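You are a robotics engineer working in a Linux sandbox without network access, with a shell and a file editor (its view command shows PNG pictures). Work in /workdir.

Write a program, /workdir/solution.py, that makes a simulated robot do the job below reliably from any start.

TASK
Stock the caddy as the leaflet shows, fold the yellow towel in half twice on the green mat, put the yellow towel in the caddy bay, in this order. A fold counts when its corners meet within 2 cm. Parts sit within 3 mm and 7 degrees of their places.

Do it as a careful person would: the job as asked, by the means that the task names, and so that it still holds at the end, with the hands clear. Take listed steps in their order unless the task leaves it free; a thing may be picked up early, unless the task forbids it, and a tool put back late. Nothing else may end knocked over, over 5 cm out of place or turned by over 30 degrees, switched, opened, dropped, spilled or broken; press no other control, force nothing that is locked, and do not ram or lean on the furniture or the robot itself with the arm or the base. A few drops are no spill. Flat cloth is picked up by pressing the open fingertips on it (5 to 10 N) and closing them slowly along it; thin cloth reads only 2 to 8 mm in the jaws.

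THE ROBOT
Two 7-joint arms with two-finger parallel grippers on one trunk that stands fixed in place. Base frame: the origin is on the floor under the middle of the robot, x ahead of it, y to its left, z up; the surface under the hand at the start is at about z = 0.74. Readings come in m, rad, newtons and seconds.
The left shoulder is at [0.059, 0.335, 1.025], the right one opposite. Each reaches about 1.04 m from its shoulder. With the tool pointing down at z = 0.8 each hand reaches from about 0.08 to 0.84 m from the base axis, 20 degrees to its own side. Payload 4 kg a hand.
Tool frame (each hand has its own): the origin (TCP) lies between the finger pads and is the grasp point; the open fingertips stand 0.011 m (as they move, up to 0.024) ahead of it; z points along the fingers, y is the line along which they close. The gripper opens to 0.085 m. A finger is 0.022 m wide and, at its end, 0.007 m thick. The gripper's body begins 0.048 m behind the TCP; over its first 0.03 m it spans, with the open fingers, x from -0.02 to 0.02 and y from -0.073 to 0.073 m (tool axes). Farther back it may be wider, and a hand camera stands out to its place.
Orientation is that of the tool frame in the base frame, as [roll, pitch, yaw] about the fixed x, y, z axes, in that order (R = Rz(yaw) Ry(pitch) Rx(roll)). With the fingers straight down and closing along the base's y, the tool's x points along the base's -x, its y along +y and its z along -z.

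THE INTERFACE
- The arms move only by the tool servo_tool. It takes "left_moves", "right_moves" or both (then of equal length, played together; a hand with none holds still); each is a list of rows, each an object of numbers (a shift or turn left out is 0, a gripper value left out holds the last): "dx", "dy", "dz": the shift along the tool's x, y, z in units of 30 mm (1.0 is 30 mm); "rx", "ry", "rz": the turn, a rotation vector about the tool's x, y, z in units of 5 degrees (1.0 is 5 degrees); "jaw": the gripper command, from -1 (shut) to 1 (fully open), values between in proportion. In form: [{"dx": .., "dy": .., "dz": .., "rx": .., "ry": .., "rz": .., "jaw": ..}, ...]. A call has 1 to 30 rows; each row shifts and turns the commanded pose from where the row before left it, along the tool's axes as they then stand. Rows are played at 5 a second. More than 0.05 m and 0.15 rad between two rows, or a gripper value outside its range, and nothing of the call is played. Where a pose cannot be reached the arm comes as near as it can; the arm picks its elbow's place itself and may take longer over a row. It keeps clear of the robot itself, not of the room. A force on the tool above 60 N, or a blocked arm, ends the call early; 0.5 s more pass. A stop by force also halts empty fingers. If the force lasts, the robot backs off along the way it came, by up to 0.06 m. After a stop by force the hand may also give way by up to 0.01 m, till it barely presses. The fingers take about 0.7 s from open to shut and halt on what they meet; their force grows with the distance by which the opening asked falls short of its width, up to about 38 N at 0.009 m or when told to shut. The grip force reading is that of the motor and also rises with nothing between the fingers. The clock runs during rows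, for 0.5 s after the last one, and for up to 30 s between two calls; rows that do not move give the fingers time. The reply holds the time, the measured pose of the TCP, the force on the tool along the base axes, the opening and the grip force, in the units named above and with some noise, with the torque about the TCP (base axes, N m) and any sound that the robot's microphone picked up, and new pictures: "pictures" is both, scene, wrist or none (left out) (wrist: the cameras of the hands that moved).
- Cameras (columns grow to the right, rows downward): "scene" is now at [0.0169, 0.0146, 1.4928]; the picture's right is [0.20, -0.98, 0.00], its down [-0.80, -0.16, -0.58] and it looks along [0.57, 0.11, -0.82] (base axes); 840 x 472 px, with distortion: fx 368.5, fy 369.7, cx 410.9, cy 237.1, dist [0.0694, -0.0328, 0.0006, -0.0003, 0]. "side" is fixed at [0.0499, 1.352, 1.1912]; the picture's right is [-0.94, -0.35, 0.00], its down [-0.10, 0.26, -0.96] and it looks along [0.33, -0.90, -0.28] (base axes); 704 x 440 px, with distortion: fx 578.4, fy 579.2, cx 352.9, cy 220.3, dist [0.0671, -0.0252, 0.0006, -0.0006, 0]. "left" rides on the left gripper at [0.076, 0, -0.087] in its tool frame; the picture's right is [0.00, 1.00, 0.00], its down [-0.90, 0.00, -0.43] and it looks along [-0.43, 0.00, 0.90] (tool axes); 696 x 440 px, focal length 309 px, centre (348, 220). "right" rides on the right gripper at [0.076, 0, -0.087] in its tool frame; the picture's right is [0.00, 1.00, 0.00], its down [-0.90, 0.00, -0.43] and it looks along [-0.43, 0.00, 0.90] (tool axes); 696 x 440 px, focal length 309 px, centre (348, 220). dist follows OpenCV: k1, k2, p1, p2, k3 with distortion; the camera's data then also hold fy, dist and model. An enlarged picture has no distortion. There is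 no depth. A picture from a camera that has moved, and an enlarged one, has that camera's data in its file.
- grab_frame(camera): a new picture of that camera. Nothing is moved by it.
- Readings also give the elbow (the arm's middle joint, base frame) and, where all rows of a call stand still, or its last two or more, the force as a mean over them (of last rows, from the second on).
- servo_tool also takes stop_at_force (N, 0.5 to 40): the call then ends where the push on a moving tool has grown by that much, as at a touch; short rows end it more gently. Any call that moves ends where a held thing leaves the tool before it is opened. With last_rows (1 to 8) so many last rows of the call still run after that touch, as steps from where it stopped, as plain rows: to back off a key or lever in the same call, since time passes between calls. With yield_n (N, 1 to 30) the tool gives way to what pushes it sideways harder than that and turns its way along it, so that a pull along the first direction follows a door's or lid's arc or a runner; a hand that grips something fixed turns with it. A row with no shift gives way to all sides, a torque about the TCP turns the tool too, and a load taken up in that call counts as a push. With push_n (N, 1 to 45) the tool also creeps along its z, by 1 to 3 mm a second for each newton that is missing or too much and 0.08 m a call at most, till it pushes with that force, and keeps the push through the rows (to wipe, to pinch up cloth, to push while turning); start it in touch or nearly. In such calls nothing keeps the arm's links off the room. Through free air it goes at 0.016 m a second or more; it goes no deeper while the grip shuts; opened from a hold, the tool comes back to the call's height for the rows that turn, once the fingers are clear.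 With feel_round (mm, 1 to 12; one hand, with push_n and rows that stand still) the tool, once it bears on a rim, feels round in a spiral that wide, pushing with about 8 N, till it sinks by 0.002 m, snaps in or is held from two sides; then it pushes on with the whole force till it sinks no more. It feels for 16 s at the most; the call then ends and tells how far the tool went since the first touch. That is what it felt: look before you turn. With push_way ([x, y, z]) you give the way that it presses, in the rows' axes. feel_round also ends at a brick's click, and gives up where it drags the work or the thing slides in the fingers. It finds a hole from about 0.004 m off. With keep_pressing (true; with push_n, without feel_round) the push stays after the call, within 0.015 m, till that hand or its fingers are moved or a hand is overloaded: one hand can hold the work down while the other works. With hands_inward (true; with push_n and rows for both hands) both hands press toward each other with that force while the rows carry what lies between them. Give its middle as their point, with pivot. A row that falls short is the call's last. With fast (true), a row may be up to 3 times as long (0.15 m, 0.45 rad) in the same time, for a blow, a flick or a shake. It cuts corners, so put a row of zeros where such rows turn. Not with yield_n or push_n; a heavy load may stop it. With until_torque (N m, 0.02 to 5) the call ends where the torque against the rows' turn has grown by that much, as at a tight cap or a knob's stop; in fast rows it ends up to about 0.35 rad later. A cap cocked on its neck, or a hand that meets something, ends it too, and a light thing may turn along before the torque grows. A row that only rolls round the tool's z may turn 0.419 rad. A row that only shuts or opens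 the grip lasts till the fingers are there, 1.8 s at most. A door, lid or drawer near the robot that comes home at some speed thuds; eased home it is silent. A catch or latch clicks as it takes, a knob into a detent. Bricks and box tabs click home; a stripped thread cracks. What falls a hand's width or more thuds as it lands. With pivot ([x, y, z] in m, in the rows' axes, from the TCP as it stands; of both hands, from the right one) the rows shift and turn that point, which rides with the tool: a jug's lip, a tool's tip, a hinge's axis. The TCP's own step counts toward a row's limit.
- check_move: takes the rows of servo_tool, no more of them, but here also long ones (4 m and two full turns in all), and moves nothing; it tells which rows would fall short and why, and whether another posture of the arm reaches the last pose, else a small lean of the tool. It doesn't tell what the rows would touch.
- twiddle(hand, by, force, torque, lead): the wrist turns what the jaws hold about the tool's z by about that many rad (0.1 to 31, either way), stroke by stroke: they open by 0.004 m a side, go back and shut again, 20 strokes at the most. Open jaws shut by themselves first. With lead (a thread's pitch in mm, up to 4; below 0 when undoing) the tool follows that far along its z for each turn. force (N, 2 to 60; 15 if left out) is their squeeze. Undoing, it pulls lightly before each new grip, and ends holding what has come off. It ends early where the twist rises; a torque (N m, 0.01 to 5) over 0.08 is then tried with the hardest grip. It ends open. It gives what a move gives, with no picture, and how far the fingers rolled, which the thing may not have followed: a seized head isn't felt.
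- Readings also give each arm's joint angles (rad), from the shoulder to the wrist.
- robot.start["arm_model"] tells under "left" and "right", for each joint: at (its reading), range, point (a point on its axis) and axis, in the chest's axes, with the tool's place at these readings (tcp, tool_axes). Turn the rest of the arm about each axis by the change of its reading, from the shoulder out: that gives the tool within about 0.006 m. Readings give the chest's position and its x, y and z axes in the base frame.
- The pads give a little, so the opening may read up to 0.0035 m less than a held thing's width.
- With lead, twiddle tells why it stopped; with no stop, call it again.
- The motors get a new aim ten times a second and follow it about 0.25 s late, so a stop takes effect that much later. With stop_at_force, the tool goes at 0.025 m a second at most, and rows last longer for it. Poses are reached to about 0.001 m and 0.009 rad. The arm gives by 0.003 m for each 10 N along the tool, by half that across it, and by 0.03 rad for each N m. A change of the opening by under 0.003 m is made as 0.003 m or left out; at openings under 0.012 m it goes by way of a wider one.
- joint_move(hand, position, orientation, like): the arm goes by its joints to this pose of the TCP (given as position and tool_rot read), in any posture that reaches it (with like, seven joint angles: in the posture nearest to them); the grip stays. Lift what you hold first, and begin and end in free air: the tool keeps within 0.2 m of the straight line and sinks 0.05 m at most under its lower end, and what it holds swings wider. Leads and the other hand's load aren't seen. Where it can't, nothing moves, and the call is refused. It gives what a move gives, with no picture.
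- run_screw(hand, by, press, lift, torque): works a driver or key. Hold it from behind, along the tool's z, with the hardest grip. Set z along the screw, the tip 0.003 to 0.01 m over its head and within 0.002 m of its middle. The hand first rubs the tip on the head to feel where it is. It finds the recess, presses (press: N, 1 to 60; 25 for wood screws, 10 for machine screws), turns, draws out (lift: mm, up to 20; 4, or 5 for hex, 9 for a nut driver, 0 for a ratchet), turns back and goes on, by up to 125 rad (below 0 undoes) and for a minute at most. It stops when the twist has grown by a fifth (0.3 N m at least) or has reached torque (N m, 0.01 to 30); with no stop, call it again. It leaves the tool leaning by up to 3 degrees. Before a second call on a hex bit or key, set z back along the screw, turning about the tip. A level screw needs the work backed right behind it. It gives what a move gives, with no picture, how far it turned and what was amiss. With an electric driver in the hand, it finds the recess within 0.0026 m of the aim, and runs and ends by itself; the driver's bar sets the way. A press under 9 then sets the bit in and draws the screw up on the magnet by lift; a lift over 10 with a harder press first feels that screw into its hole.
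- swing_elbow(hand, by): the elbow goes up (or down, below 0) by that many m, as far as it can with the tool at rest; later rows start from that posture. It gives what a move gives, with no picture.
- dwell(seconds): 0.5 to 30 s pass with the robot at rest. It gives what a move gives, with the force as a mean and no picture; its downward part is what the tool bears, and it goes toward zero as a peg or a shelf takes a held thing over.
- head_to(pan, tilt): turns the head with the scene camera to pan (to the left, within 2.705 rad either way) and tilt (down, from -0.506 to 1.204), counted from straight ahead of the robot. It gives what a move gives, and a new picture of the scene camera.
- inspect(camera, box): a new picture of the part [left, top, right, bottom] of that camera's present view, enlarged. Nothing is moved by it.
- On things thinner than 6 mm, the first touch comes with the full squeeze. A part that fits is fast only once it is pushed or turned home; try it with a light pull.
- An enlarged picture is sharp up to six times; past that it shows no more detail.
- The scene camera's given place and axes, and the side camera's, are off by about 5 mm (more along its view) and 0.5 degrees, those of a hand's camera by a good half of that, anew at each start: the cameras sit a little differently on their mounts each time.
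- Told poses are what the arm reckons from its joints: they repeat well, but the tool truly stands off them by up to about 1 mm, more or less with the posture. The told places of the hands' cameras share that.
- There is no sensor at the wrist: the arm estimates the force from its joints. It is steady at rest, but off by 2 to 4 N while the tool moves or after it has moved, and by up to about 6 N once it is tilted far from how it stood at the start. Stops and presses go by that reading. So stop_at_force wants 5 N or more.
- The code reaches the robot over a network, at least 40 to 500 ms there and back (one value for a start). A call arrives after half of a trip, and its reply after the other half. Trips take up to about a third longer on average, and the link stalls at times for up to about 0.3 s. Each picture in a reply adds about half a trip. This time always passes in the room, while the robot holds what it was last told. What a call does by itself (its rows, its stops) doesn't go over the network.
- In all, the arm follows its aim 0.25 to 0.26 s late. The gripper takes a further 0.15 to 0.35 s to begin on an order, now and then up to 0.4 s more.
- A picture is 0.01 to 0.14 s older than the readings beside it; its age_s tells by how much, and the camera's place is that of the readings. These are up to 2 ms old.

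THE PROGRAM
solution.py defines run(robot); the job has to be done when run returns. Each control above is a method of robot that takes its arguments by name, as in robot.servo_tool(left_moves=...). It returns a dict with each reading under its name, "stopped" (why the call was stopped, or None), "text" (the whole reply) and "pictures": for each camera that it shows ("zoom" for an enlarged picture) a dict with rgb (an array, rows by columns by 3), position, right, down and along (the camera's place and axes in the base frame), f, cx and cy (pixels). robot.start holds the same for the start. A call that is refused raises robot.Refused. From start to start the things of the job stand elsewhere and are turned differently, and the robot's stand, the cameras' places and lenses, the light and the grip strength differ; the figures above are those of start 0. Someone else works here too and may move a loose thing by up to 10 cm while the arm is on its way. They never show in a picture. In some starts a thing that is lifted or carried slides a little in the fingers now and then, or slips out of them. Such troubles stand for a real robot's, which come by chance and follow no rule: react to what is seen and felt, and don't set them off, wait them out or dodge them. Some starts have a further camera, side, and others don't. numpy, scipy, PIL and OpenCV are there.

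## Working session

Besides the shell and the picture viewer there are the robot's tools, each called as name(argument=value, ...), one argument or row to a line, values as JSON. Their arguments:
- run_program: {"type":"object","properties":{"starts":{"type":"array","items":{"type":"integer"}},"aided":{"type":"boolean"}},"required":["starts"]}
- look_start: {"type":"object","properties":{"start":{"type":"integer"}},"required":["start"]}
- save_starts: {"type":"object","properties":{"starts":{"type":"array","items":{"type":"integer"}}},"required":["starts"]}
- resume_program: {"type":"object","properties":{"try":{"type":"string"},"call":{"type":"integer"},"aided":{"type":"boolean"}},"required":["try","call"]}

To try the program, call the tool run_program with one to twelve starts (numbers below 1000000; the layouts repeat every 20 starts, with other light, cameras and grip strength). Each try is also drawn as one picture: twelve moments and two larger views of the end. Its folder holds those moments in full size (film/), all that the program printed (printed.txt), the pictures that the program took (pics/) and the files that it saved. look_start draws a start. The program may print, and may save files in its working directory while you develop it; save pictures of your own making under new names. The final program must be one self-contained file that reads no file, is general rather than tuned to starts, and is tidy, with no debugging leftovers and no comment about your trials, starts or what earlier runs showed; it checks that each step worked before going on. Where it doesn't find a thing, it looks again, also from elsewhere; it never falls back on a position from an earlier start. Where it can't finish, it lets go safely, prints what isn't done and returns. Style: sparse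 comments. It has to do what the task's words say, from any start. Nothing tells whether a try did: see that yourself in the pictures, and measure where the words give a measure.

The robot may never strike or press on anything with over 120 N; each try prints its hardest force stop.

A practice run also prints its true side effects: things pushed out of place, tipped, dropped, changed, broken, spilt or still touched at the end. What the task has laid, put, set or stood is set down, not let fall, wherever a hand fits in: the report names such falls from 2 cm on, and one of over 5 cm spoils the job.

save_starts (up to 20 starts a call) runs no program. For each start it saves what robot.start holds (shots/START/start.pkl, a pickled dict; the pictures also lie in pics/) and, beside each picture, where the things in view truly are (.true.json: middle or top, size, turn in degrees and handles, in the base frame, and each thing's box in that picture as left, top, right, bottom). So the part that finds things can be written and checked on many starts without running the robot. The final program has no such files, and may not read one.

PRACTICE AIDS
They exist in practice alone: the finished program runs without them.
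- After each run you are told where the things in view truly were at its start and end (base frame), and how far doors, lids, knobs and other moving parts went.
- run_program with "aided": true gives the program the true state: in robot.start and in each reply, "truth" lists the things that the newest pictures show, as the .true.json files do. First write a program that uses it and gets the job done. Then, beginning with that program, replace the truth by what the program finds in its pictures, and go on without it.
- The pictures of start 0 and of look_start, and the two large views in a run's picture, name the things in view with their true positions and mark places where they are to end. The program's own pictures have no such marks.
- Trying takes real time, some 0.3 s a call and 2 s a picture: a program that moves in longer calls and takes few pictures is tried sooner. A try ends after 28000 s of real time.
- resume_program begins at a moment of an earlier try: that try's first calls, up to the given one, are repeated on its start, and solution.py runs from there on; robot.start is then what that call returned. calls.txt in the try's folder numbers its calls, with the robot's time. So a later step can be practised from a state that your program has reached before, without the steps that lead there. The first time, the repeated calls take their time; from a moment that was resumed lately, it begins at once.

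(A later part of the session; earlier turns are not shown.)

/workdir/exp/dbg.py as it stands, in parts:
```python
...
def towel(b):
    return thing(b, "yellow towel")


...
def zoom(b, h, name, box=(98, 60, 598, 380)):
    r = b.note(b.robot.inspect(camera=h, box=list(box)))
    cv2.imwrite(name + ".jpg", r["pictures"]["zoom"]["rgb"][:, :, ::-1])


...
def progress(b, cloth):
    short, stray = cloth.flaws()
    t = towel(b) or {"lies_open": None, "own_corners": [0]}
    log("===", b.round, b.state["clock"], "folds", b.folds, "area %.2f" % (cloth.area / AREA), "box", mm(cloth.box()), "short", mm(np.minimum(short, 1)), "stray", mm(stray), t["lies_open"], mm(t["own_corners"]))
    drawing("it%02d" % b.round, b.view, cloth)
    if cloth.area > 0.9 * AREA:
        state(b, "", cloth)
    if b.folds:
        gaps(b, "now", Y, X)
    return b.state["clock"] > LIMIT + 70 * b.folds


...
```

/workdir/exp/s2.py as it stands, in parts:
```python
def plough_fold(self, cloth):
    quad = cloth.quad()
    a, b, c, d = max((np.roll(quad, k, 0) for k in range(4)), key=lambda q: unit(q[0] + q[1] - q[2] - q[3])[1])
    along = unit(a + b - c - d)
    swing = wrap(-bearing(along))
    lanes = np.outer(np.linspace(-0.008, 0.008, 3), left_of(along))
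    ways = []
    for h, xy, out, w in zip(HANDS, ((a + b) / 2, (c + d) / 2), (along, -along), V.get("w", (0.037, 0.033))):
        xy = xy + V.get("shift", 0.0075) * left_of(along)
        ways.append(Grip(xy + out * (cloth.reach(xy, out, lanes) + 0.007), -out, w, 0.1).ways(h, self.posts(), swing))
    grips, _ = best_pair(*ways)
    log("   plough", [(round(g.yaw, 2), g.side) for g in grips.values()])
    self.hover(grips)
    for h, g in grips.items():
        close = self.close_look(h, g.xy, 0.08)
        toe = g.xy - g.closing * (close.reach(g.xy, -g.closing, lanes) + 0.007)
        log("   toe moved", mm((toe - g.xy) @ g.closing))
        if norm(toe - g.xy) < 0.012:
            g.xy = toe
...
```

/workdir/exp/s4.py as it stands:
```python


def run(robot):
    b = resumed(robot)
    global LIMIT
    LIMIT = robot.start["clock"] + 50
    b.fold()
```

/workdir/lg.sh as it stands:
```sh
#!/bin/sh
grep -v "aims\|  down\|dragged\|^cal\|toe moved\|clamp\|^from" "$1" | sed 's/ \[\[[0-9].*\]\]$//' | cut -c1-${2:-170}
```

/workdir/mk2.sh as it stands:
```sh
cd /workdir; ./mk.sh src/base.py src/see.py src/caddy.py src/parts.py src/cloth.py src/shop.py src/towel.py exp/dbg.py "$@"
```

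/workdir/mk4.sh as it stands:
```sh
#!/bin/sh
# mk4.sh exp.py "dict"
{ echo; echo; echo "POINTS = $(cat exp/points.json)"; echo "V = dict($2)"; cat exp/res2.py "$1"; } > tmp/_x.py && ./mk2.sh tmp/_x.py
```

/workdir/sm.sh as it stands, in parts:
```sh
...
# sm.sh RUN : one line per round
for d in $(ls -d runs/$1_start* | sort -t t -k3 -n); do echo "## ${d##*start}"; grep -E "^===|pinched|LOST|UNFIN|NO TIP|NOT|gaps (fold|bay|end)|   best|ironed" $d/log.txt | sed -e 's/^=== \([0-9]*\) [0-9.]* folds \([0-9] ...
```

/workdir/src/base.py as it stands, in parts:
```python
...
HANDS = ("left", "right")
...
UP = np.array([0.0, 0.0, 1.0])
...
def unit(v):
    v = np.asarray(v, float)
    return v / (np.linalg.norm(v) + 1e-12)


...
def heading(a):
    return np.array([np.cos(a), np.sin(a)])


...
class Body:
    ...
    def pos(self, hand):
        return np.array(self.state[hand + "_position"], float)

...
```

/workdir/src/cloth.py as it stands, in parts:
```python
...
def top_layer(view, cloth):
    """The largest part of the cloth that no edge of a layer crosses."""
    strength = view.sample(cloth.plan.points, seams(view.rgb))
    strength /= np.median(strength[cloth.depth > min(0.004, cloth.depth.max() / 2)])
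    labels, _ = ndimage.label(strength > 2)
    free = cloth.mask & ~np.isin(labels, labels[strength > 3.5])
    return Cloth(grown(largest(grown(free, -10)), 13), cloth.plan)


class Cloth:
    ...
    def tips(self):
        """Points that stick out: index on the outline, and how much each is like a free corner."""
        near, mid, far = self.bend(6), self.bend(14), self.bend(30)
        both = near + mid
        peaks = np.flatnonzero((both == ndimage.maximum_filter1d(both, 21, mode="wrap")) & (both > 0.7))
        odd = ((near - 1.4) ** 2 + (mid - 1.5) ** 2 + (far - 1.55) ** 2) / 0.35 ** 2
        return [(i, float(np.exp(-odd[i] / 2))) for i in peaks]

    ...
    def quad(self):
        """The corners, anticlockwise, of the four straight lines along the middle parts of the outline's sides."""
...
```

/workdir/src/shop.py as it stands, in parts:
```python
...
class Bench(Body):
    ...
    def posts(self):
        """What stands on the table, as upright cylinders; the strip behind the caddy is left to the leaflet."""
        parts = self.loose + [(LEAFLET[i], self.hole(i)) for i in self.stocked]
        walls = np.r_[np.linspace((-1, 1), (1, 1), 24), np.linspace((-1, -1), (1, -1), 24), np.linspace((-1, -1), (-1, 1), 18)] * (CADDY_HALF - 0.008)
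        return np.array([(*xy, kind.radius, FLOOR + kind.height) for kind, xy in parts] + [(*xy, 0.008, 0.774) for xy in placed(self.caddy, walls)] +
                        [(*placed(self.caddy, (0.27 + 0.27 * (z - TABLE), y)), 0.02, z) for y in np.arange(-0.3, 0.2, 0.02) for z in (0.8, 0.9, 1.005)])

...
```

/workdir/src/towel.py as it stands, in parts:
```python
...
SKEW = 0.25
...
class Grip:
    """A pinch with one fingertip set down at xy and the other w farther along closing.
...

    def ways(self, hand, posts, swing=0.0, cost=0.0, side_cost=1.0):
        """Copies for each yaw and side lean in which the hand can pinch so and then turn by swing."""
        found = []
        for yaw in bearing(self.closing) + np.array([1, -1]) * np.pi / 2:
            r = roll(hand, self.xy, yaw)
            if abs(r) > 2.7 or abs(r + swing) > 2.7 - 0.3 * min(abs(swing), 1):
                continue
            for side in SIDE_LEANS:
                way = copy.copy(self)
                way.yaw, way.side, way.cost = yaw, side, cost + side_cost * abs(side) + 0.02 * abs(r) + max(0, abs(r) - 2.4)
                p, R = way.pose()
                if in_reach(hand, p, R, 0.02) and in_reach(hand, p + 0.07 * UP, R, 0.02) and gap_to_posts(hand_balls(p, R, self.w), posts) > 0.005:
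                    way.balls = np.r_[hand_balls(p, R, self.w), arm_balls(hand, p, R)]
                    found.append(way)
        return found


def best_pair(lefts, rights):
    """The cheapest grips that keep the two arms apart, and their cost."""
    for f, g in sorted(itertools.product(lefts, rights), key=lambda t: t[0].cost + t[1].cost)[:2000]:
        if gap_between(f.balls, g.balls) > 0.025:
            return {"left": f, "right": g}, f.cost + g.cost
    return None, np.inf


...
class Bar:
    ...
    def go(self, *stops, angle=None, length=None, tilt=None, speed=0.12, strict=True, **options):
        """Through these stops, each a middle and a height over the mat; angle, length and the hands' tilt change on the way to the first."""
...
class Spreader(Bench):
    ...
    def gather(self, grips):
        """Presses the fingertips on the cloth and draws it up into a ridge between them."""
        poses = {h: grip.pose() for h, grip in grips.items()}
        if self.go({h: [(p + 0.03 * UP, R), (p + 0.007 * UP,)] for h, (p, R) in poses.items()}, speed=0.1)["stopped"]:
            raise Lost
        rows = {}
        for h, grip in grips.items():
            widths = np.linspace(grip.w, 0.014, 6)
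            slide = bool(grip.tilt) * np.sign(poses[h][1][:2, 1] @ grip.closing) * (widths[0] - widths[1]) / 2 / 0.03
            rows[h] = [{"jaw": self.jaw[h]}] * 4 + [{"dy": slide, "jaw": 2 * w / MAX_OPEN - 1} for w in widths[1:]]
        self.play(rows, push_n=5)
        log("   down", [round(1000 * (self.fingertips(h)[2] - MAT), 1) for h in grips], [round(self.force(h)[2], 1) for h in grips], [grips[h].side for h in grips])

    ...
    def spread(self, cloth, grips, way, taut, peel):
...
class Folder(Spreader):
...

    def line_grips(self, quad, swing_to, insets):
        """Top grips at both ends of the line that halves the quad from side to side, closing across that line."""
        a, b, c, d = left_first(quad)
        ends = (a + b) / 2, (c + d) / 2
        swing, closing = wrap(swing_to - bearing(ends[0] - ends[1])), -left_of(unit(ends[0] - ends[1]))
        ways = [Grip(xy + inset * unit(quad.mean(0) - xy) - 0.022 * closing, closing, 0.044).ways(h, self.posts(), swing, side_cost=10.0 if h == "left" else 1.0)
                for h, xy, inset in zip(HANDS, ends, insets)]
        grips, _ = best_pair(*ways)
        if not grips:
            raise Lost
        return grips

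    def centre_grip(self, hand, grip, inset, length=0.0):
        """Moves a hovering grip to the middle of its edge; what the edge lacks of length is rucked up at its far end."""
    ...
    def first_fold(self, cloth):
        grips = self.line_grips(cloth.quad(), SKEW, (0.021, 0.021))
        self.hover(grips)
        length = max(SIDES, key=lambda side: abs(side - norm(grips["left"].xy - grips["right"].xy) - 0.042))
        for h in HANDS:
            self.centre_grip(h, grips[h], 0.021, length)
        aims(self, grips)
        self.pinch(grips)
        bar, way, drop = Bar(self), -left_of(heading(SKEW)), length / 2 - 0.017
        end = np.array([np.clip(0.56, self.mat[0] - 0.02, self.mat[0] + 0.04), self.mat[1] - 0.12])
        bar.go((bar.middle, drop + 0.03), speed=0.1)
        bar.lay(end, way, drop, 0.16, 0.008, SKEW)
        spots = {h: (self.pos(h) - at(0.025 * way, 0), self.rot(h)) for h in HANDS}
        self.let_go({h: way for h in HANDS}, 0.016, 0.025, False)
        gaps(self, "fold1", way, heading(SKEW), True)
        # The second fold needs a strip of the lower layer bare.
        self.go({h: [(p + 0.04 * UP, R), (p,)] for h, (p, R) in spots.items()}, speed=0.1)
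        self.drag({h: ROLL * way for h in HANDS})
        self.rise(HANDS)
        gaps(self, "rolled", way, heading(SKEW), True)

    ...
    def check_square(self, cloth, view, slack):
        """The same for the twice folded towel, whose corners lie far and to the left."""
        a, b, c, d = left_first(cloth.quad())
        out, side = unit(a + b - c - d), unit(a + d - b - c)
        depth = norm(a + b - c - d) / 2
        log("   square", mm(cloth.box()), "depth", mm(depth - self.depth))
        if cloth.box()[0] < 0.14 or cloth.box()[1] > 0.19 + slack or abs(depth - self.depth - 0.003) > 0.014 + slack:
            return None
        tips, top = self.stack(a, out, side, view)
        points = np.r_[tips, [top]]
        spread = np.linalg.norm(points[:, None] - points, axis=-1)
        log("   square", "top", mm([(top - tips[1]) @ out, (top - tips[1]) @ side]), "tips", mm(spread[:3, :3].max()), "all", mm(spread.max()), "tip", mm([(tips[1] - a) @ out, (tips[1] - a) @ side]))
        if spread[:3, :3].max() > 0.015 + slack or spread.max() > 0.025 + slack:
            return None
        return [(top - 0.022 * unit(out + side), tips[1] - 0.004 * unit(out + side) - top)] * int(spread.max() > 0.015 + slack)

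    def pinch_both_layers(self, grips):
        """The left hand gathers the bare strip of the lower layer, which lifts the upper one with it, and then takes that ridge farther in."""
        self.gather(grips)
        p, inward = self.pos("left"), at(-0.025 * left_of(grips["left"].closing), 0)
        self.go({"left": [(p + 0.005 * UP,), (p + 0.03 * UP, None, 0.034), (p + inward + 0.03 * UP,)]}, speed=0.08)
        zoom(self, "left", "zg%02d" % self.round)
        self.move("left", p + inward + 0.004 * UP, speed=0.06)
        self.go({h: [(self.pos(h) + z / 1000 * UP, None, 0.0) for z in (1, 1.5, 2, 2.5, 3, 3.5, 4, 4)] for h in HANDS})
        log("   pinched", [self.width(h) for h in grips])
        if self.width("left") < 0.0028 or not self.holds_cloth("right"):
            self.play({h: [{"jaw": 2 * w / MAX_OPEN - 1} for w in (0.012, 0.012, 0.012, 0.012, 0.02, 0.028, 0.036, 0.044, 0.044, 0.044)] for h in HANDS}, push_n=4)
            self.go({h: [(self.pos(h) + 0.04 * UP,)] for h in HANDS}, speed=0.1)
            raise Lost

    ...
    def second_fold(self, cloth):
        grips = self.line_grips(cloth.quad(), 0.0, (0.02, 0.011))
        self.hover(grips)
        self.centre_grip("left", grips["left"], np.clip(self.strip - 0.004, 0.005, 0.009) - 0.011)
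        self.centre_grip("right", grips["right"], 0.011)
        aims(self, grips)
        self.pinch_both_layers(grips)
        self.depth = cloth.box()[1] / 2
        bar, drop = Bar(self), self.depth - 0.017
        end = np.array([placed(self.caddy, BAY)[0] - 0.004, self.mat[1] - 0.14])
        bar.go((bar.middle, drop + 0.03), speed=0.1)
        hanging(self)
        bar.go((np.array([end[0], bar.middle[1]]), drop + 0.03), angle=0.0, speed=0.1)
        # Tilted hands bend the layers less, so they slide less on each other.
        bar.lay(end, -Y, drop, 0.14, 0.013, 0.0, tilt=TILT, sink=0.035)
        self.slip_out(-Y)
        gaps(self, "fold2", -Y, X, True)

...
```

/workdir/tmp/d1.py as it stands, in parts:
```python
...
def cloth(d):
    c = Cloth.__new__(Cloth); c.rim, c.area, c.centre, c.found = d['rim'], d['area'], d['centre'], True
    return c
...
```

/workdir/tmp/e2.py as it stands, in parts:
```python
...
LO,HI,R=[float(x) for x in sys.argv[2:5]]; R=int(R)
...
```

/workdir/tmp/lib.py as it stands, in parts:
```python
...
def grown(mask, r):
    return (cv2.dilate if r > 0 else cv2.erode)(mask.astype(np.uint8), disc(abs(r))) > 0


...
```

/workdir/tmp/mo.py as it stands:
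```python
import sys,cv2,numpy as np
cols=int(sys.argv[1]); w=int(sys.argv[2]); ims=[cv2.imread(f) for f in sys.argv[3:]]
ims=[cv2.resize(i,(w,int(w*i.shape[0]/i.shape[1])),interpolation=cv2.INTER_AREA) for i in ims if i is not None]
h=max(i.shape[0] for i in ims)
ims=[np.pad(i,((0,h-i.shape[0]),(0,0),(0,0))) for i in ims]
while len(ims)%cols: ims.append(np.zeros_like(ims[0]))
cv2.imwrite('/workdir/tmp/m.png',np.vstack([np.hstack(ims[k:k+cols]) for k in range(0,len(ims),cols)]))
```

resume_program(
  try="065_start5",
  call=69,
  aided=true,
)

```text
start 5: the program crashed; ended at 188 s after 24 calls; force stops 0; side effects: none; picture: runs/072_start5/film.png
truly, at the start (base frame, m): mix oil bottle middle [0.64, -0.379, 0.789], turned -80.0 degrees; mix oil bottle middle [0.653, -0.511, 0.789], turned 44.0 degrees; fuel stabilizer bottle middle [0.559, -0.399, 0.796], turned 6.0 degrees; grease jar middle [0.352, -0.54, 0.769], turned -150.0 degrees; plug socket middle [0.421, -0.457, 0.771], turned 124.0 degrees; long spark plug middle [0.36, -0.382, 0.787], turned 0.0 degrees; long spark plug middle [0.36, -0.43, 0.787], turned 0.0 degrees; tire gauge middle [0.36, -0.478, 0.808], turned 0.0 degrees; yellow towel middle [0.468, 0.172, 0.764], its own corners [[0.45, 0.198, 0.743], [0.419, 0.077, 0.778], [0.403, 0.109, 0.769], [0.565, 0.206, 0.743]], 26% lying open; green mat top [0.5, 0.135, 0.742], turned -90.0 degrees; caddy bay top [0.419, -0.21, 0.744], turned -90.0 degrees; tractor caddy middle [0.475, -0.21, 0.757], turned -90.0 degrees
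truly, at the end (base frame, m): mix oil bottle middle [0.64, -0.379, 0.789], turned -80.0 degrees; mix oil bottle middle [0.653, -0.511, 0.789], turned 44.0 degrees; fuel stabilizer bottle middle [0.559, -0.399, 0.796], turned 6.0 degrees; grease jar middle [0.352, -0.54, 0.769], turned -150.0 degrees; plug socket middle [0.421, -0.457, 0.771], turned 124.0 degrees; long spark plug middle [0.36, -0.382, 0.787], turned 0.0 degrees; long spark plug middle [0.36, -0.43, 0.787], turned 0.0 degrees; tire gauge middle [0.36, -0.478, 0.808], turned 0.0 degrees; yellow towel middle [0.526, 0.077, 0.744], its own corners [[0.365, 0.109, 0.748], [0.647, 0.185, 0.745], [0.652, 0.192, 0.743], [0.362, 0.119, 0.743]], 52% lying open; green mat top [0.5, 0.135, 0.742], turned -90.0 degrees; caddy bay top [0.419, -0.21, 0.744], turned -90.0 degrees; tractor caddy middle [0.475, -0.21, 0.757], turned -90.0 degrees
Traceback (most recent call last):
  File "solution.py", line 1842, in run
    b.fold()
    ~~~~~~^^
  File "solution.py", line 1594, in fold
    if self.next_step(cloth):
       ~~~~~~~~~~~~~~^^^^^^^
  File "solution.py", line 1551, in next_step
    nudges = self.check_half(cloth, self.slack()) if folds == 1 else self.check_square(cloth, self.view, self.slack())
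             ~~~~~~~~~~~~~~~^^^^^^^^^^^^^^^^^^^^^
  File "solution.py", line 1423, in check_half
    return nudges or [((c + d) / 2 + 0.035 * out, (self.strip - 0.013) * out)] * (self.strip < 0.008)
                     ~~~~~~~~~~~~~~~~~~~~~~~~~~~~~~~~~~~~~~~~~~~~~~~~~~~~~~~~~~^~~~~~~~~~~~~~~~~~~~~~
TypeError: can't multiply sequence by non-int of type 'numpy.bool'
```

```bash
cd /workdir; d=$(ls -d runs/* | tail -1); ./lg.sh $d/log.txt; tail -5 $d/printed.txt; cd $d; python3 ../../tmp/mo.py 7 220 it*.jpg ly*.jpg
```

```text
=== 0 146.6 folds 0 area 1.03 box [300, 331] short [5, 5, 3, 1] stray 3 0.97
  *  1.03 [300, 331] stray 3 nr0 r3 z1 s5 | fr3 r12 z14 s3 | fl2 r4 z12 s1 | nl1 r1 z1 s5
   centre left moved [5, 0] edge 328
   centre right moved [-1, 2] edge 331
   pinched [0.0023, 0.0023]
   gaps fold1 [((1, 2), [3, 8, 0]), ((3, 0), [2, 0, 5])]
   gaps rolled [((2, 1), [6, -7, 2]), ((3, 0), [10, 0, 5])]
=== 1 185.9 folds 1 area 0.54 box [169, 304] short [3, 5, 2, 1] stray 4 0.52
   gaps now [((2, 1), [-7, -5, 2]), ((3, 0), [-10, 3, 5])]
   half top [-10, -2] tip [-3, -2]
   half top [-12, -2] tip [-3, -2]
   strip 8
             ~~~~~~~~~~~~~~~^^^^^^^^^^^^^^^^^^^^^
  File "solution.py", line 1423, in check_half
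    return nudges or [((c + d) / 2 + 0.035 * out, (self.strip - 0.013) * out)] * (self.strip < 0.008)
                     ~~~~~~~~~~~~~~~~~~~~~~~~~~~~~~~~~~~~~~~~~~~~~~~~~~~~~~~~~~^~~~~~~~~~~~~~~~~~~~~~
TypeError: can't multiply sequence by non-int of type 'numpy.bool'
```

View /workdir/tmp/m.png

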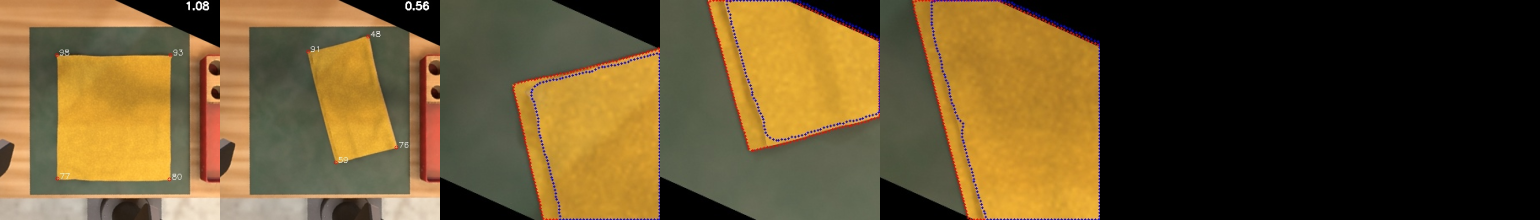

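```bash
cd /workdir; python3 - <<'E'
s=open('src/towel.py').read()
s=s.replace("""        return nudges or [((c + d) / 2 + 0.035 * out, (self.strip - 0.013) * out)] * (self.strip < 0.008)
""","""        if not nudges and self.strip < 0.007:
            nudges.append(((c + d) / 2 + 0.035 * out, (self.strip - 0.012) * out))
        return nudges
""")
s=s.replace("""        return [(top - 0.022 * unit(out + side), tips[1] - 0.004 * unit(out + side) - top)] * int(spread.max() > 0.015 + slack)
""","""        return [(top - 0.022 * unit(out + side), tips[1] - 0.003 * unit(out + side) - top)] if spread.max() > 0.015 + slack else []
""")
s=s.replace("np.clip(self.strip - 0.004, 0.005, 0.009)","np.clip(self.strip - 0.003, 0.005, 0.009)")
open('src/towel.py','w').write(s)
s=open('src/cloth.py').read()
s=s.replace("grown(free, -10)), 13)","grown(free, -10)), 15)")
open('src/cloth.py','w').write(s)
E
./mk4.sh exp/s4.py "" && echo built
```

```text
built
```

resume_program(
  try="065_start5",
  call=69,
  aided=true,
)

```text
start 5: the program ran to its end; ended at 284 s after 62 calls; force stops 0; side effects: none; picture: runs/073_start5/film.png
truly, at the start (base frame, m): mix oil bottle middle [0.64, -0.379, 0.789], turned -80.0 degrees; mix oil bottle middle [0.653, -0.511, 0.789], turned 44.0 degrees; fuel stabilizer bottle middle [0.559, -0.399, 0.796], turned 6.0 degrees; grease jar middle [0.352, -0.54, 0.769], turned -150.0 degrees; plug socket middle [0.421, -0.457, 0.771], turned 124.0 degrees; long spark plug middle [0.36, -0.382, 0.787], turned 0.0 degrees; long spark plug middle [0.36, -0.43, 0.787], turned 0.0 degrees; tire gauge middle [0.36, -0.478, 0.808], turned 0.0 degrees; yellow towel middle [0.468, 0.172, 0.764], its own corners [[0.45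, 0.198, 0.743], [0.419, 0.077, 0.778], [0.403, 0.109, 0.769], [0.565, 0.206, 0.743]], 26% lying open; green mat top [0.5, 0.135, 0.742], turned -90.0 degrees; caddy bay top [0.419, -0.21, 0.744], turned -90.0 degrees; tractor caddy middle [0.475, -0.21, 0.757], turned -90.0 degrees
truly, at the end (base frame, m): mix oil bottle middle [0.64, -0.379, 0.789], turned -80.0 degrees; mix oil bottle middle [0.653, -0.511, 0.789], turned 44.0 degrees; fuel stabilizer bottle middle [0.559, -0.399, 0.796], turned 6.0 degrees; grease jar middle [0.352, -0.54, 0.769], turned -150.0 degrees; plug socket middle [0.421, -0.457, 0.771], turned 124.0 degrees; long spark plug middle [0.36, -0.382, 0.787], turned 0.0 degrees; long spark plug middle [0.36, -0.43, 0.787], turned 0.0 degrees; tire gauge middle [0.36, -0.478, 0.808], turned 0.0 degrees; yellow towel middle [0.534, 0.112, 0.746], its own corners [[0.651, 0.235, 0.755], [0.415, 0.248, 0.751], [0.376, 0.091, 0.747], [0.55, 0.007, 0.743]], 62% lying open; green mat top [0.5, 0.135, 0.742], turned -90.0 degrees; caddy bay top [0.419, -0.21, 0.744], turned -90.0 degrees; tractor caddy middle [0.475, -0.21, 0.757], turned -90.0 degrees
```

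```bash
cd /workdir; d=$(ls -d runs/* | tail -1); ./lg.sh $d/log.txt | tail -n +6; tail -5 $d/printed.txt; cd $d; python3 ../../tmp/mo.py 7 220 it*.jpg ly*.jpg zg*.jpg
```

```text
   gaps fold1 [((2, 1), [-3, -7, 1]), ((3, 0), [2, 4, 6])]
   gaps rolled [((2, 1), [7, -3, 2]), ((3, 0), [8, 5, 6])]
=== 1 189.6 folds 1 area 0.54 box [171, 306] short [5, 7, 1, 1] stray 4 0.52
   gaps now [((2, 1), [-7, -1, 2]), ((3, 0), [-6, 7, 6])]
   half top [-10, -2] tip [-5, -3]
   half top [-9, -2] tip [-4, -2]
   strip 8
   centre left moved [0, -26] edge 299
   centre right moved [-3, 3] edge 300
   pinched [0.0096, 0.0041]
   hanging
   gaps fold2 [((0, 1), [-5, -7, 2]), ((2, 3), [1, -6, 1])]
=== 2 237.1 folds 2 area 0.35 box [205, 215] short [128, 1, 2, 1] stray 44 0.33
   gaps now [((0, 1), [5, -7, 2]), ((2, 3), [-1, -6, 1])]
   square [205, 215] depth 53
   pinched [0.0029, 0.0032]
      > 264.1 stopped in row 2 (left hand): the force on the tool changed by as much as was asked
   taut 191
=== 3 283.6 folds 0 area 0.65 box [239, 291] short [2, 9, 11, 1] stray 15 0.62
```

View /workdir/tmp/m.png

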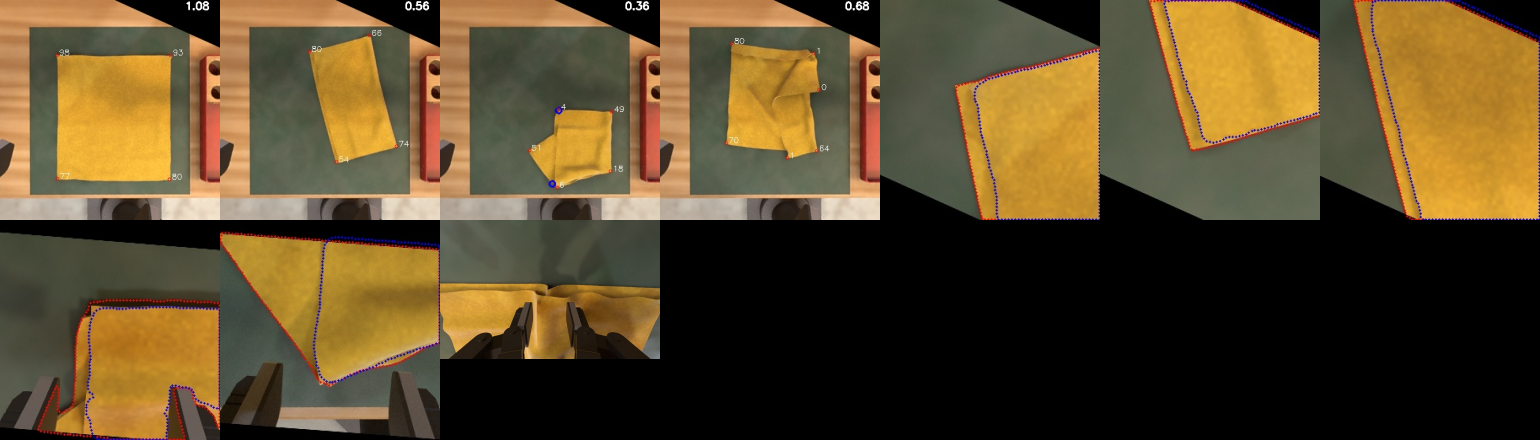

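```bash
cd /workdir/runs/073_start5; grep -n "aims\|down" log.txt | tail -4 | cut -c1-220; sed -n '95,112p' calls.txt | cut -c1-150; ls film; python3 ../../tmp/mo.py 2 700 zg01.jpg $(ls pics/*scene.png | tail -2 | head -1)
```

```text
8:   down [2.0, 1.8] [5.5, 5.6] [0.0, 0.0]
20:   aims {'left': [(-145, -14), (146, -21), (149, -15), (-151, -6)], 'right': [(-143, 146), (148, 138), (151, 145), (-149, 153)]} [(-1.31, 0.0), (-1.31, -0.2)]
21:   down [2.1, 3.7] [4.8, 4.5] [0.0, -0.2]
28:   down [3.2, 5.4] [5.6, 5.2] [0.0, -0.1]
95 197.3 s grab_frame
96 197.5 s grab_frame
97 199.3 s servo_tool
98 207.9 s servo_tool
99 209.6 s servo_tool
100 209.8 s inspect
101 210.9 s servo_tool
102 213.1 s servo_tool
103 215.6 s servo_tool
104 215.7 s grab_frame
105 219.7 s servo_tool
106 222.9 s servo_tool
107 228.1 s servo_tool
108 231.4 s servo_tool
109 233.2 s servo_tool
110 233.4 s grab_frame
111 237.1 s servo_tool
112 237.2 s grab_frame
00_145s.png
01_153s.png
02_176s.png
03_180s.png
04_187s.png
05_197s.png
06_216s.png
07_228s.png
08_233s.png
09_252s.png
10_284s.png
11_284s.png
```

View /workdir/tmp/m.png

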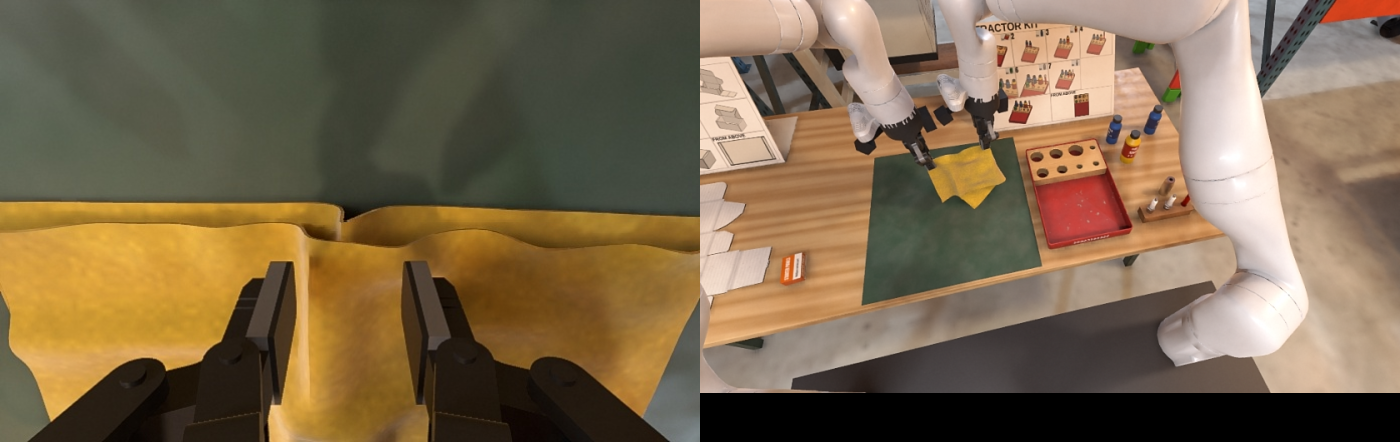

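```bash
cd /workdir; for r in 030 031 032 033 034 035 036 037 038 039 041 042 043 044 045 046 047 048 049 050 051 052 053 054; do f=$(ls -d runs/${r}_* | head -1); echo "$r $(grep -h '^V = ' $f/solution.py | cut -c1-110) | $(grep -h 'pinched' $f/log.txt | tr -d '\n' | sed 's/ *pinched//g' | cut -c1-70) | $(grep -h 'gaps.*max' $f/log.txt | head -1 | cut -c8-120)"; done
```

```text
030  |  [0.0023, 0.0023] [0.0, 0.002] [0.0023, 0.0023] [0.0032, 0.0016] [0.00 | 
031  |  | 
032  |  [0.0023, 0.0029] [0.002, 0.002] [0.0023, 0.002] |  fold2 max 25 [(0, [0, 0, 1]), (3, [-3, 8, 2]), (1, [-11, -10, 9]), (2, [-4, 14, 9])]
033  |  [0.0023, 0.0023] [0.0036, 0.002] [0.0049, 0.0029] |  fold2 max 12 [(0, [0, 0, 1]), (2, [-10, 0, 3]), (3, [-7, 1, 3]), (1, [-4, -3, 12])]
034  |  |  laid 0 max 14 [(0, [0, 0, 1]), (2, [-12, -1, 3]), (3, [-7, 1, 3]), (1, [-7, -5, 12])]
035  |  [0.0032]   gaps max 16 [(0, [0, 0, 1]), (3, [-7, 1, 3]), (2, [-9, 0,  |  before max 12 [(0, [0, 0, 1]), (2, [-10, 0, 3]), (3, [-7, 1, 3]), (1, [-4, -3, 12])]
036  |  [0.0043, 0.0029]   gaps max 18 [(0, [0, 0, 1]), (3, [-14, -4, 2]), (2 |  before max 12 [(0, [0, 0, 1]), (2, [-10, 0, 3]), (3, [-7, 1, 3]), (1, [-4, -3, 12])]
037  |  [0.0036, 0.0016]   gaps max 51 [(0, [0, 0, 1]), (3, [1, 0, 9]), (2, [ |  before max 12 [(0, [0, 0, 1]), (2, [-10, 0, 3]), (3, [-7, 1, 3]), (1, [-4, -3, 12])]
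038  |  [0.0121, 0.004]   gaps max 12 [(0, [0, 0, 1]), (2, [-11, -2, 4]), (3, |  before max 12 [(0, [0, 0, 1]), (2, [-10, 0, 3]), (3, [-7, 1, 3]), (1, [-4, -3, 12])]
039  |  |  before max 12 [(0, [0, 0, 1]), (2, [-10, 0, 3]), (3, [-7, 1, 3]), (1, [-4, -3, 12])]
041  |  | 
042  |  | 
043 V = dict(depth=(0.026,0.022), force=10, drift=0.0) |  | 
044 V = dict(depth=(0.024,0.020), force=10, drift=0.008) |  | 
045 V = dict(depth=(0.034,0.028), force=10, drift=0.004) |  | 
046  |  | 
047 V = dict(force=3,back=0.055,tilt=0.0) |  | 
048 V = dict(force=3,back=0.055,tilt=0.0) |  | 
049 V = dict(force=4,back=0.083,tilt=0.0,inset=0.007) |  | 
050 V = dict(cases=[(0.05,0),(0.08,0),(0.03,0.008)]) |  [0.0033, 0.0108] [0.0024, 0.0027] [0.0024, 0.0108] | 
051  |  | 
052  |  [0.0024, 0.0108] [0.0024, 0.0033] [0.0, 0.0027] | 
053  |  | 
054 V = dict(z=0.004,trip=0.11,high=0.055,low=0.015,end=0.002,diag=0.5) |  | grep: runs/053_start8/log.txt: No such file or directory
grep: runs/053_start8/log.txt: No such file or directory
```

```bash
cd /workdir; for r in 026 028 030 032 033; do f=$(ls -d runs/${r}_* | head -1); echo "== $r"; diff <(cat runs/029_*/solution.py) $f/solution.py | grep "^>" | grep -i "side\|lean\|tilt\|inset" | head -0; done; grep -l "lean\|side" exp/u*.py exp/v*.py | tr '\n' ' '; sed -n '/def second_fold/,/def take_square\|def carry/p' runs/030_*/solution.py | cut -c1-190 | head -30; grep -h "aims\|pinched\|gaps\|down" runs/030_*/log.txt runs/032_*/log.txt| cut -c1-200 | head -24
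```

```text
== 026
== 028
== 030
== 032
== 033
exp/u1.py exp/u4.py exp/u6.py exp/v1.py exp/v3.py exp/v4.py exp/v5.py exp/v6.py exp/v7.py     def second_fold(self, grips):
        self.hover(grips)
        span = self.centre_grip("left", grips["left"], -0.004, 0.002)
        gaps(self, "before drag", -left_of(heading(SKEW)), heading(SKEW))
        self.bare_lower_layer(grips["left"])
        gaps(self, "after drag", -left_of(heading(SKEW)), heading(SKEW))
        zoom(self, "left", "zb%02d" % self.round)
        self.centre_grip("right", grips["right"], 0.021, 0.002)
        self.pinch(grips)
        bar, self.drop = Bar(self), span / 2 - 0.015
        end = np.array([max(self.mat[0] - 0.16, 0.4), self.mat[1] - 0.09])
        bar.go((bar.middle, self.drop + 0.03), speed=0.1)
        bar.go((end + (self.drop + 0.04) * X, self.drop + 0.03), angle=np.pi / 2, speed=0.1)
        bar.lay(end, -X, self.drop, 0.04, 0.011)
        self.ridges = {h: self.fingertips(h)[:2] for h in HANDS}
        self.let_go({h: -X for h in HANDS}, 0.02, 0.0)
        gaps(self, "fold2", -X, Y)

    def carry(self):
   down [np.float64(2.5), np.float64(1.8)] [np.float64(5.6), np.float64(4.5)] [np.float64(0.0), np.float64(0.0)]
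   pinched [0.0023, 0.0023]
   gaps fold1 [((2, 1), [21, 7, 2]), ((3, 0), [-2, 7, 2])]
   gaps before drag [((2, 1), [21, 7, 2]), ((3, 0), [-2, 7, 2])]
   gaps after drag [((2, 1), [21, 3, 3]), ((3, 0), [-2, 11, 2])]
   down [np.float64(2.5), np.float64(1.7)] [np.float64(3.9), np.float64(4.3)] [np.float64(0.0), np.float64(-0.05)]
   pinched [0.0, 0.002]
   down [np.float64(3.6), np.float64(2.8)] [np.float64(5.0), np.float64(4.7)] [np.float64(0.0), np.float64(0.0)]
   pinched [0.0023, 0.0023]
   down [np.float64(2.3), np.float64(1.0)] [np.float64(2.8), np.float64(4.6)] [np.float64(0.0), np.float64(0.0)]
   pinched [0.0032, 0.0016]
   down [np.float64(2.4), np.float64(1.5)] [np.float64(5.5), np.float64(5.1)] [np.float64(0.0), np.float64(0.0)]
   pinched [0.0023, 0.0029]
   gaps fold1 [((1, 2), [-23, -2, 2]), ((0, 3), [-19, -2, 0])]
   gaps before drag [((1, 2), [-23, -2, 2]), ((0, 3), [-19, -2, 0])]
   gaps after drag [((1, 2), [-24, 0, 2]), ((0, 3), [-18, -4, 0])]
   down [np.float64(6.4), np.float64(3.1)] [np.float64(-0.1), np.float64(6.7)] [np.float64(0.0), np.float64(0.0)]
   pinched [0.0, 0.0023]
   down [np.float64(3.2), np.float64(3.0)] [np.float64(5.9), np.float64(4.8)] [np.float64(0.0), np.float64(0.05)]
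   pinched [0.004, 0.002]
   down [np.float64(2.3), np.float64(0.8)] [np.float64(6.0), np.float64(5.1)] [np.float64(0.0), np.float64(0.0)]
   pinched [0.0029, 0.0036]
   down [np.float64(2.5), np.float64(3.9)] [np.float64(2.4), np.float64(5.5)] [np.float64(0.0), np.float64(-0.3)]
   pinched [0.0036, 0.0029]
```

```bash
cd /workdir; cp src/towel.py towel_v073.py.bak; python3 - <<'E'
s=open('src/towel.py').read()
def rep(a,b):
    global s
    assert s.count(a)==1,a
    s=s.replace(a,b)
rep("def ways(self, hand, posts, swing=0.0, cost=0.0, side_cost=1.0):","def ways(self, hand, posts, swing=0.0, cost=0.0, side_cost=1.0, lean=(0.0, 0.0)):")
rep("way.yaw, way.side, way.cost = yaw, side, cost","way.yaw, way.side, way.cost = yaw, side + heading(yaw) @ lean, cost")
rep("[(p + 0.03 * UP, R), (p + 0.007 * UP,)]","[(p - 0.007 * R[:, 2] + 0.023 * UP, R), (p - 0.007 * R[:, 2],)]")
rep("def line_grips(self, quad, swing_to, insets):","def line_grips(self, quad, swing_to, inset, leans=(0.0, 0.0)):")
i=s.index("        ways = [Grip(xy + inset * unit(quad.mean(0) - xy)"); j=s.index("        grips, _ = best_pair(*ways)")
s=s[:i]+'''        ways = []
        for h, xy, lean in zip(HANDS, ends, leans):
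            inward = unit(quad.mean(0) - xy)
            ways.append(Grip(xy + inset * inward - 0.022 * closing, closing, 0.044).ways(h, self.posts(), swing, 0.0, 10.0 if h == "left" else 1.0, lean * inward))
'''+s[j:]
rep("self.line_grips(cloth.quad(), SKEW, (0.021, 0.021))","self.line_grips(cloth.quad(), SKEW, 0.021)")
rep("self.line_grips(cloth.quad(), 0.0, (0.02, 0.011))","self.line_grips(cloth.quad(), 0.0, 0.01, (0.4, 0.0))")
rep('''self.centre_grip("left", grips["left"], np.clip(self.strip - 0.003, 0.005, 0.009) - 0.011)''','''self.centre_grip("left", grips["left"], np.clip(self.strip / 2 + 0.006, 0.009, 0.013))''')
i=s.index('        """The left hand gathers the bare strip'); j=s.index("        self.go({h: [(self.pos(h) + z / 1000 * UP, None, 0.0) for z in (1, 1.5, 2, 2.5, 3, 3.5, 4, 4)]")
s=s[:i]+'''        """The leaning left fingertips bear on the bare strip of the lower layer, whose ridge takes the upper one with it."""
        self.gather(grips)
        zoom(self, "left", "zg%02d" % self.round)
'''+s[j:]
open('src/towel.py','w').write(s)
E
sed -i 's/LIMIT = robot.start\["clock"\] + 50/LIMIT = robot.start["clock"] - 30/' exp/s4.py; sed -i 's/return b.state\["clock"\] > LIMIT + 70 \* b.folds/return b.round and b.state["clock"] > LIMIT + 80 * b.folds/' exp/dbg.py; sed -i 's/LIMIT = robot.start\["clock"\] - 30/LIMIT = robot.start["clock"] + 10/' exp/s4.py;  ./mk4.sh exp/s4.py "" && echo built
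```

```text
built
```

resume_program(
  try="065_start5",
  call=69,
  aided=true,
)

```text
start 5: the program ran to its end; ended at 249 s after 56 calls; force stops 0; side effects: none; picture: runs/074_start5/film.png
truly, at the start (base frame, m): mix oil bottle middle [0.64, -0.379, 0.789], turned -80.0 degrees; mix oil bottle middle [0.653, -0.511, 0.789], turned 44.0 degrees; fuel stabilizer bottle middle [0.559, -0.399, 0.796], turned 6.0 degrees; grease jar middle [0.352, -0.54, 0.769], turned -150.0 degrees; plug socket middle [0.421, -0.457, 0.771], turned 124.0 degrees; long spark plug middle [0.36, -0.382, 0.787], turned 0.0 degrees; long spark plug middle [0.36, -0.43, 0.787], turned 0.0 degrees; tire gauge middle [0.36, -0.478, 0.808], turned 0.0 degrees; yellow towel middle [0.468, 0.172, 0.764], its own corners [[0.45, 0.198, 0.743], [0.419, 0.077, 0.778], [0.403, 0.109, 0.769], [0.565, 0.206, 0.743]], 26% lying open; green mat top [0.5, 0.135, 0.742], turned -90.0 degrees; caddy bay top [0.419, -0.21, 0.744], turned -90.0 degrees; tractor caddy middle [0.475, -0.21, 0.757], turned -90.0 degrees
truly, at the end (base frame, m): mix oil bottle middle [0.64, -0.379, 0.789], turned -80.0 degrees; mix oil bottle middle [0.653, -0.511, 0.789], turned 44.0 degrees; fuel stabilizer bottle middle [0.559, -0.399, 0.796], turned 6.0 degrees; grease jar middle [0.352, -0.54, 0.769], turned -150.0 degrees; plug socket middle [0.421, -0.457, 0.771], turned 124.0 degrees; long spark plug middle [0.36, -0.382, 0.787], turned 0.0 degrees; long spark plug middle [0.36, -0.43, 0.787], turned 0.0 degrees; tire gauge middle [0.36, -0.478, 0.808], turned 0.0 degrees; yellow towel middle [0.526, 0.077, 0.745], its own corners [[0.375, 0.111, 0.749], [0.647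, 0.176, 0.745], [0.646, 0.189, 0.743], [0.364, 0.118, 0.743]], 49% lying open; green mat top [0.5, 0.135, 0.742], turned -90.0 degrees; caddy bay top [0.419, -0.21, 0.744], turned -90.0 degrees; tractor caddy middle [0.475, -0.21, 0.757], turned -90.0 degrees
```

```bash
cd /workdir; d=$(ls -d runs/* | tail -1); ./lg.sh $d/log.txt | tail -n +6; grep "  down" $d/log.txt; tail -5 $d/printed.txt; cd $d; python3 ../../tmp/mo.py 5 310 it0[1-9].jpg it99.jpg $(ls ly*.jpg | tail -n +4) zg*.jpg
```

```text
   gaps fold1 [((2, 1), [-2, -5, 1]), ((3, 0), [1, 4, 6])]
   gaps rolled [((2, 1), [8, -2, 2]), ((3, 0), [2, 8, 6])]
=== 1 189.8 folds 1 area 0.54 box [169, 306] short [6, 5, 2, 1] stray 4 0.52
   gaps now [((2, 1), [-8, 0, 2]), ((3, 0), [0, 8, 6])]
   half top [-11, -1] tip [-4, -6]
   half top [-4, -4] tip [-3, -2]
   strip 5
   nudge [2, -7]
=== 2 203.5 folds 1 area 0.54 box [169, 306] short [6, 5, 2, 0] stray 4 0.52
   gaps now [((2, 1), [-8, 0, 2]), ((3, 0), [-2, 10, 7])]
   half top [-12, 0] tip [-4, -5]
   half top [-7, -3] tip [-3, -3]
   strip 7
   nudge [1, -5]
=== 3 218.2 folds 1 area 0.54 box [170, 307] short [6, 5, 1, 0] stray 4 0.52
   gaps now [((2, 1), [-8, 0, 2]), ((3, 0), [-2, 10, 6])]
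   half top [-12, 0] tip [-4, -5]
   half top [-8, -3] tip [-3, -2]
   strip 7
   centre left moved [0, -1] edge 299
   centre right moved [-2, 2] edge 301
      > 238.4 stopped in row 7 (left hand): the held thing left the tool
   pinched [0.0, 0.0067]
=== 4 249.2 folds 1 area 0.51 box [171, 293] short [6, 8, 3, 1] stray 5 0.49
   gaps now [((2, 1), [-13, 1, 2]), ((3, 0), [-7, 11, 6])]
   down [2.0, 1.8] [4.5, 5.4] [0.0, 0.0]
   down [4.5, 2.2] [5.6, 4.7] [0.3999999999951913, 0.0][ WARN:0@0.018] global loadsave.cpp:275 findDecoder imread_('it99.jpg'): can't open/read file: check file path/integrity
```

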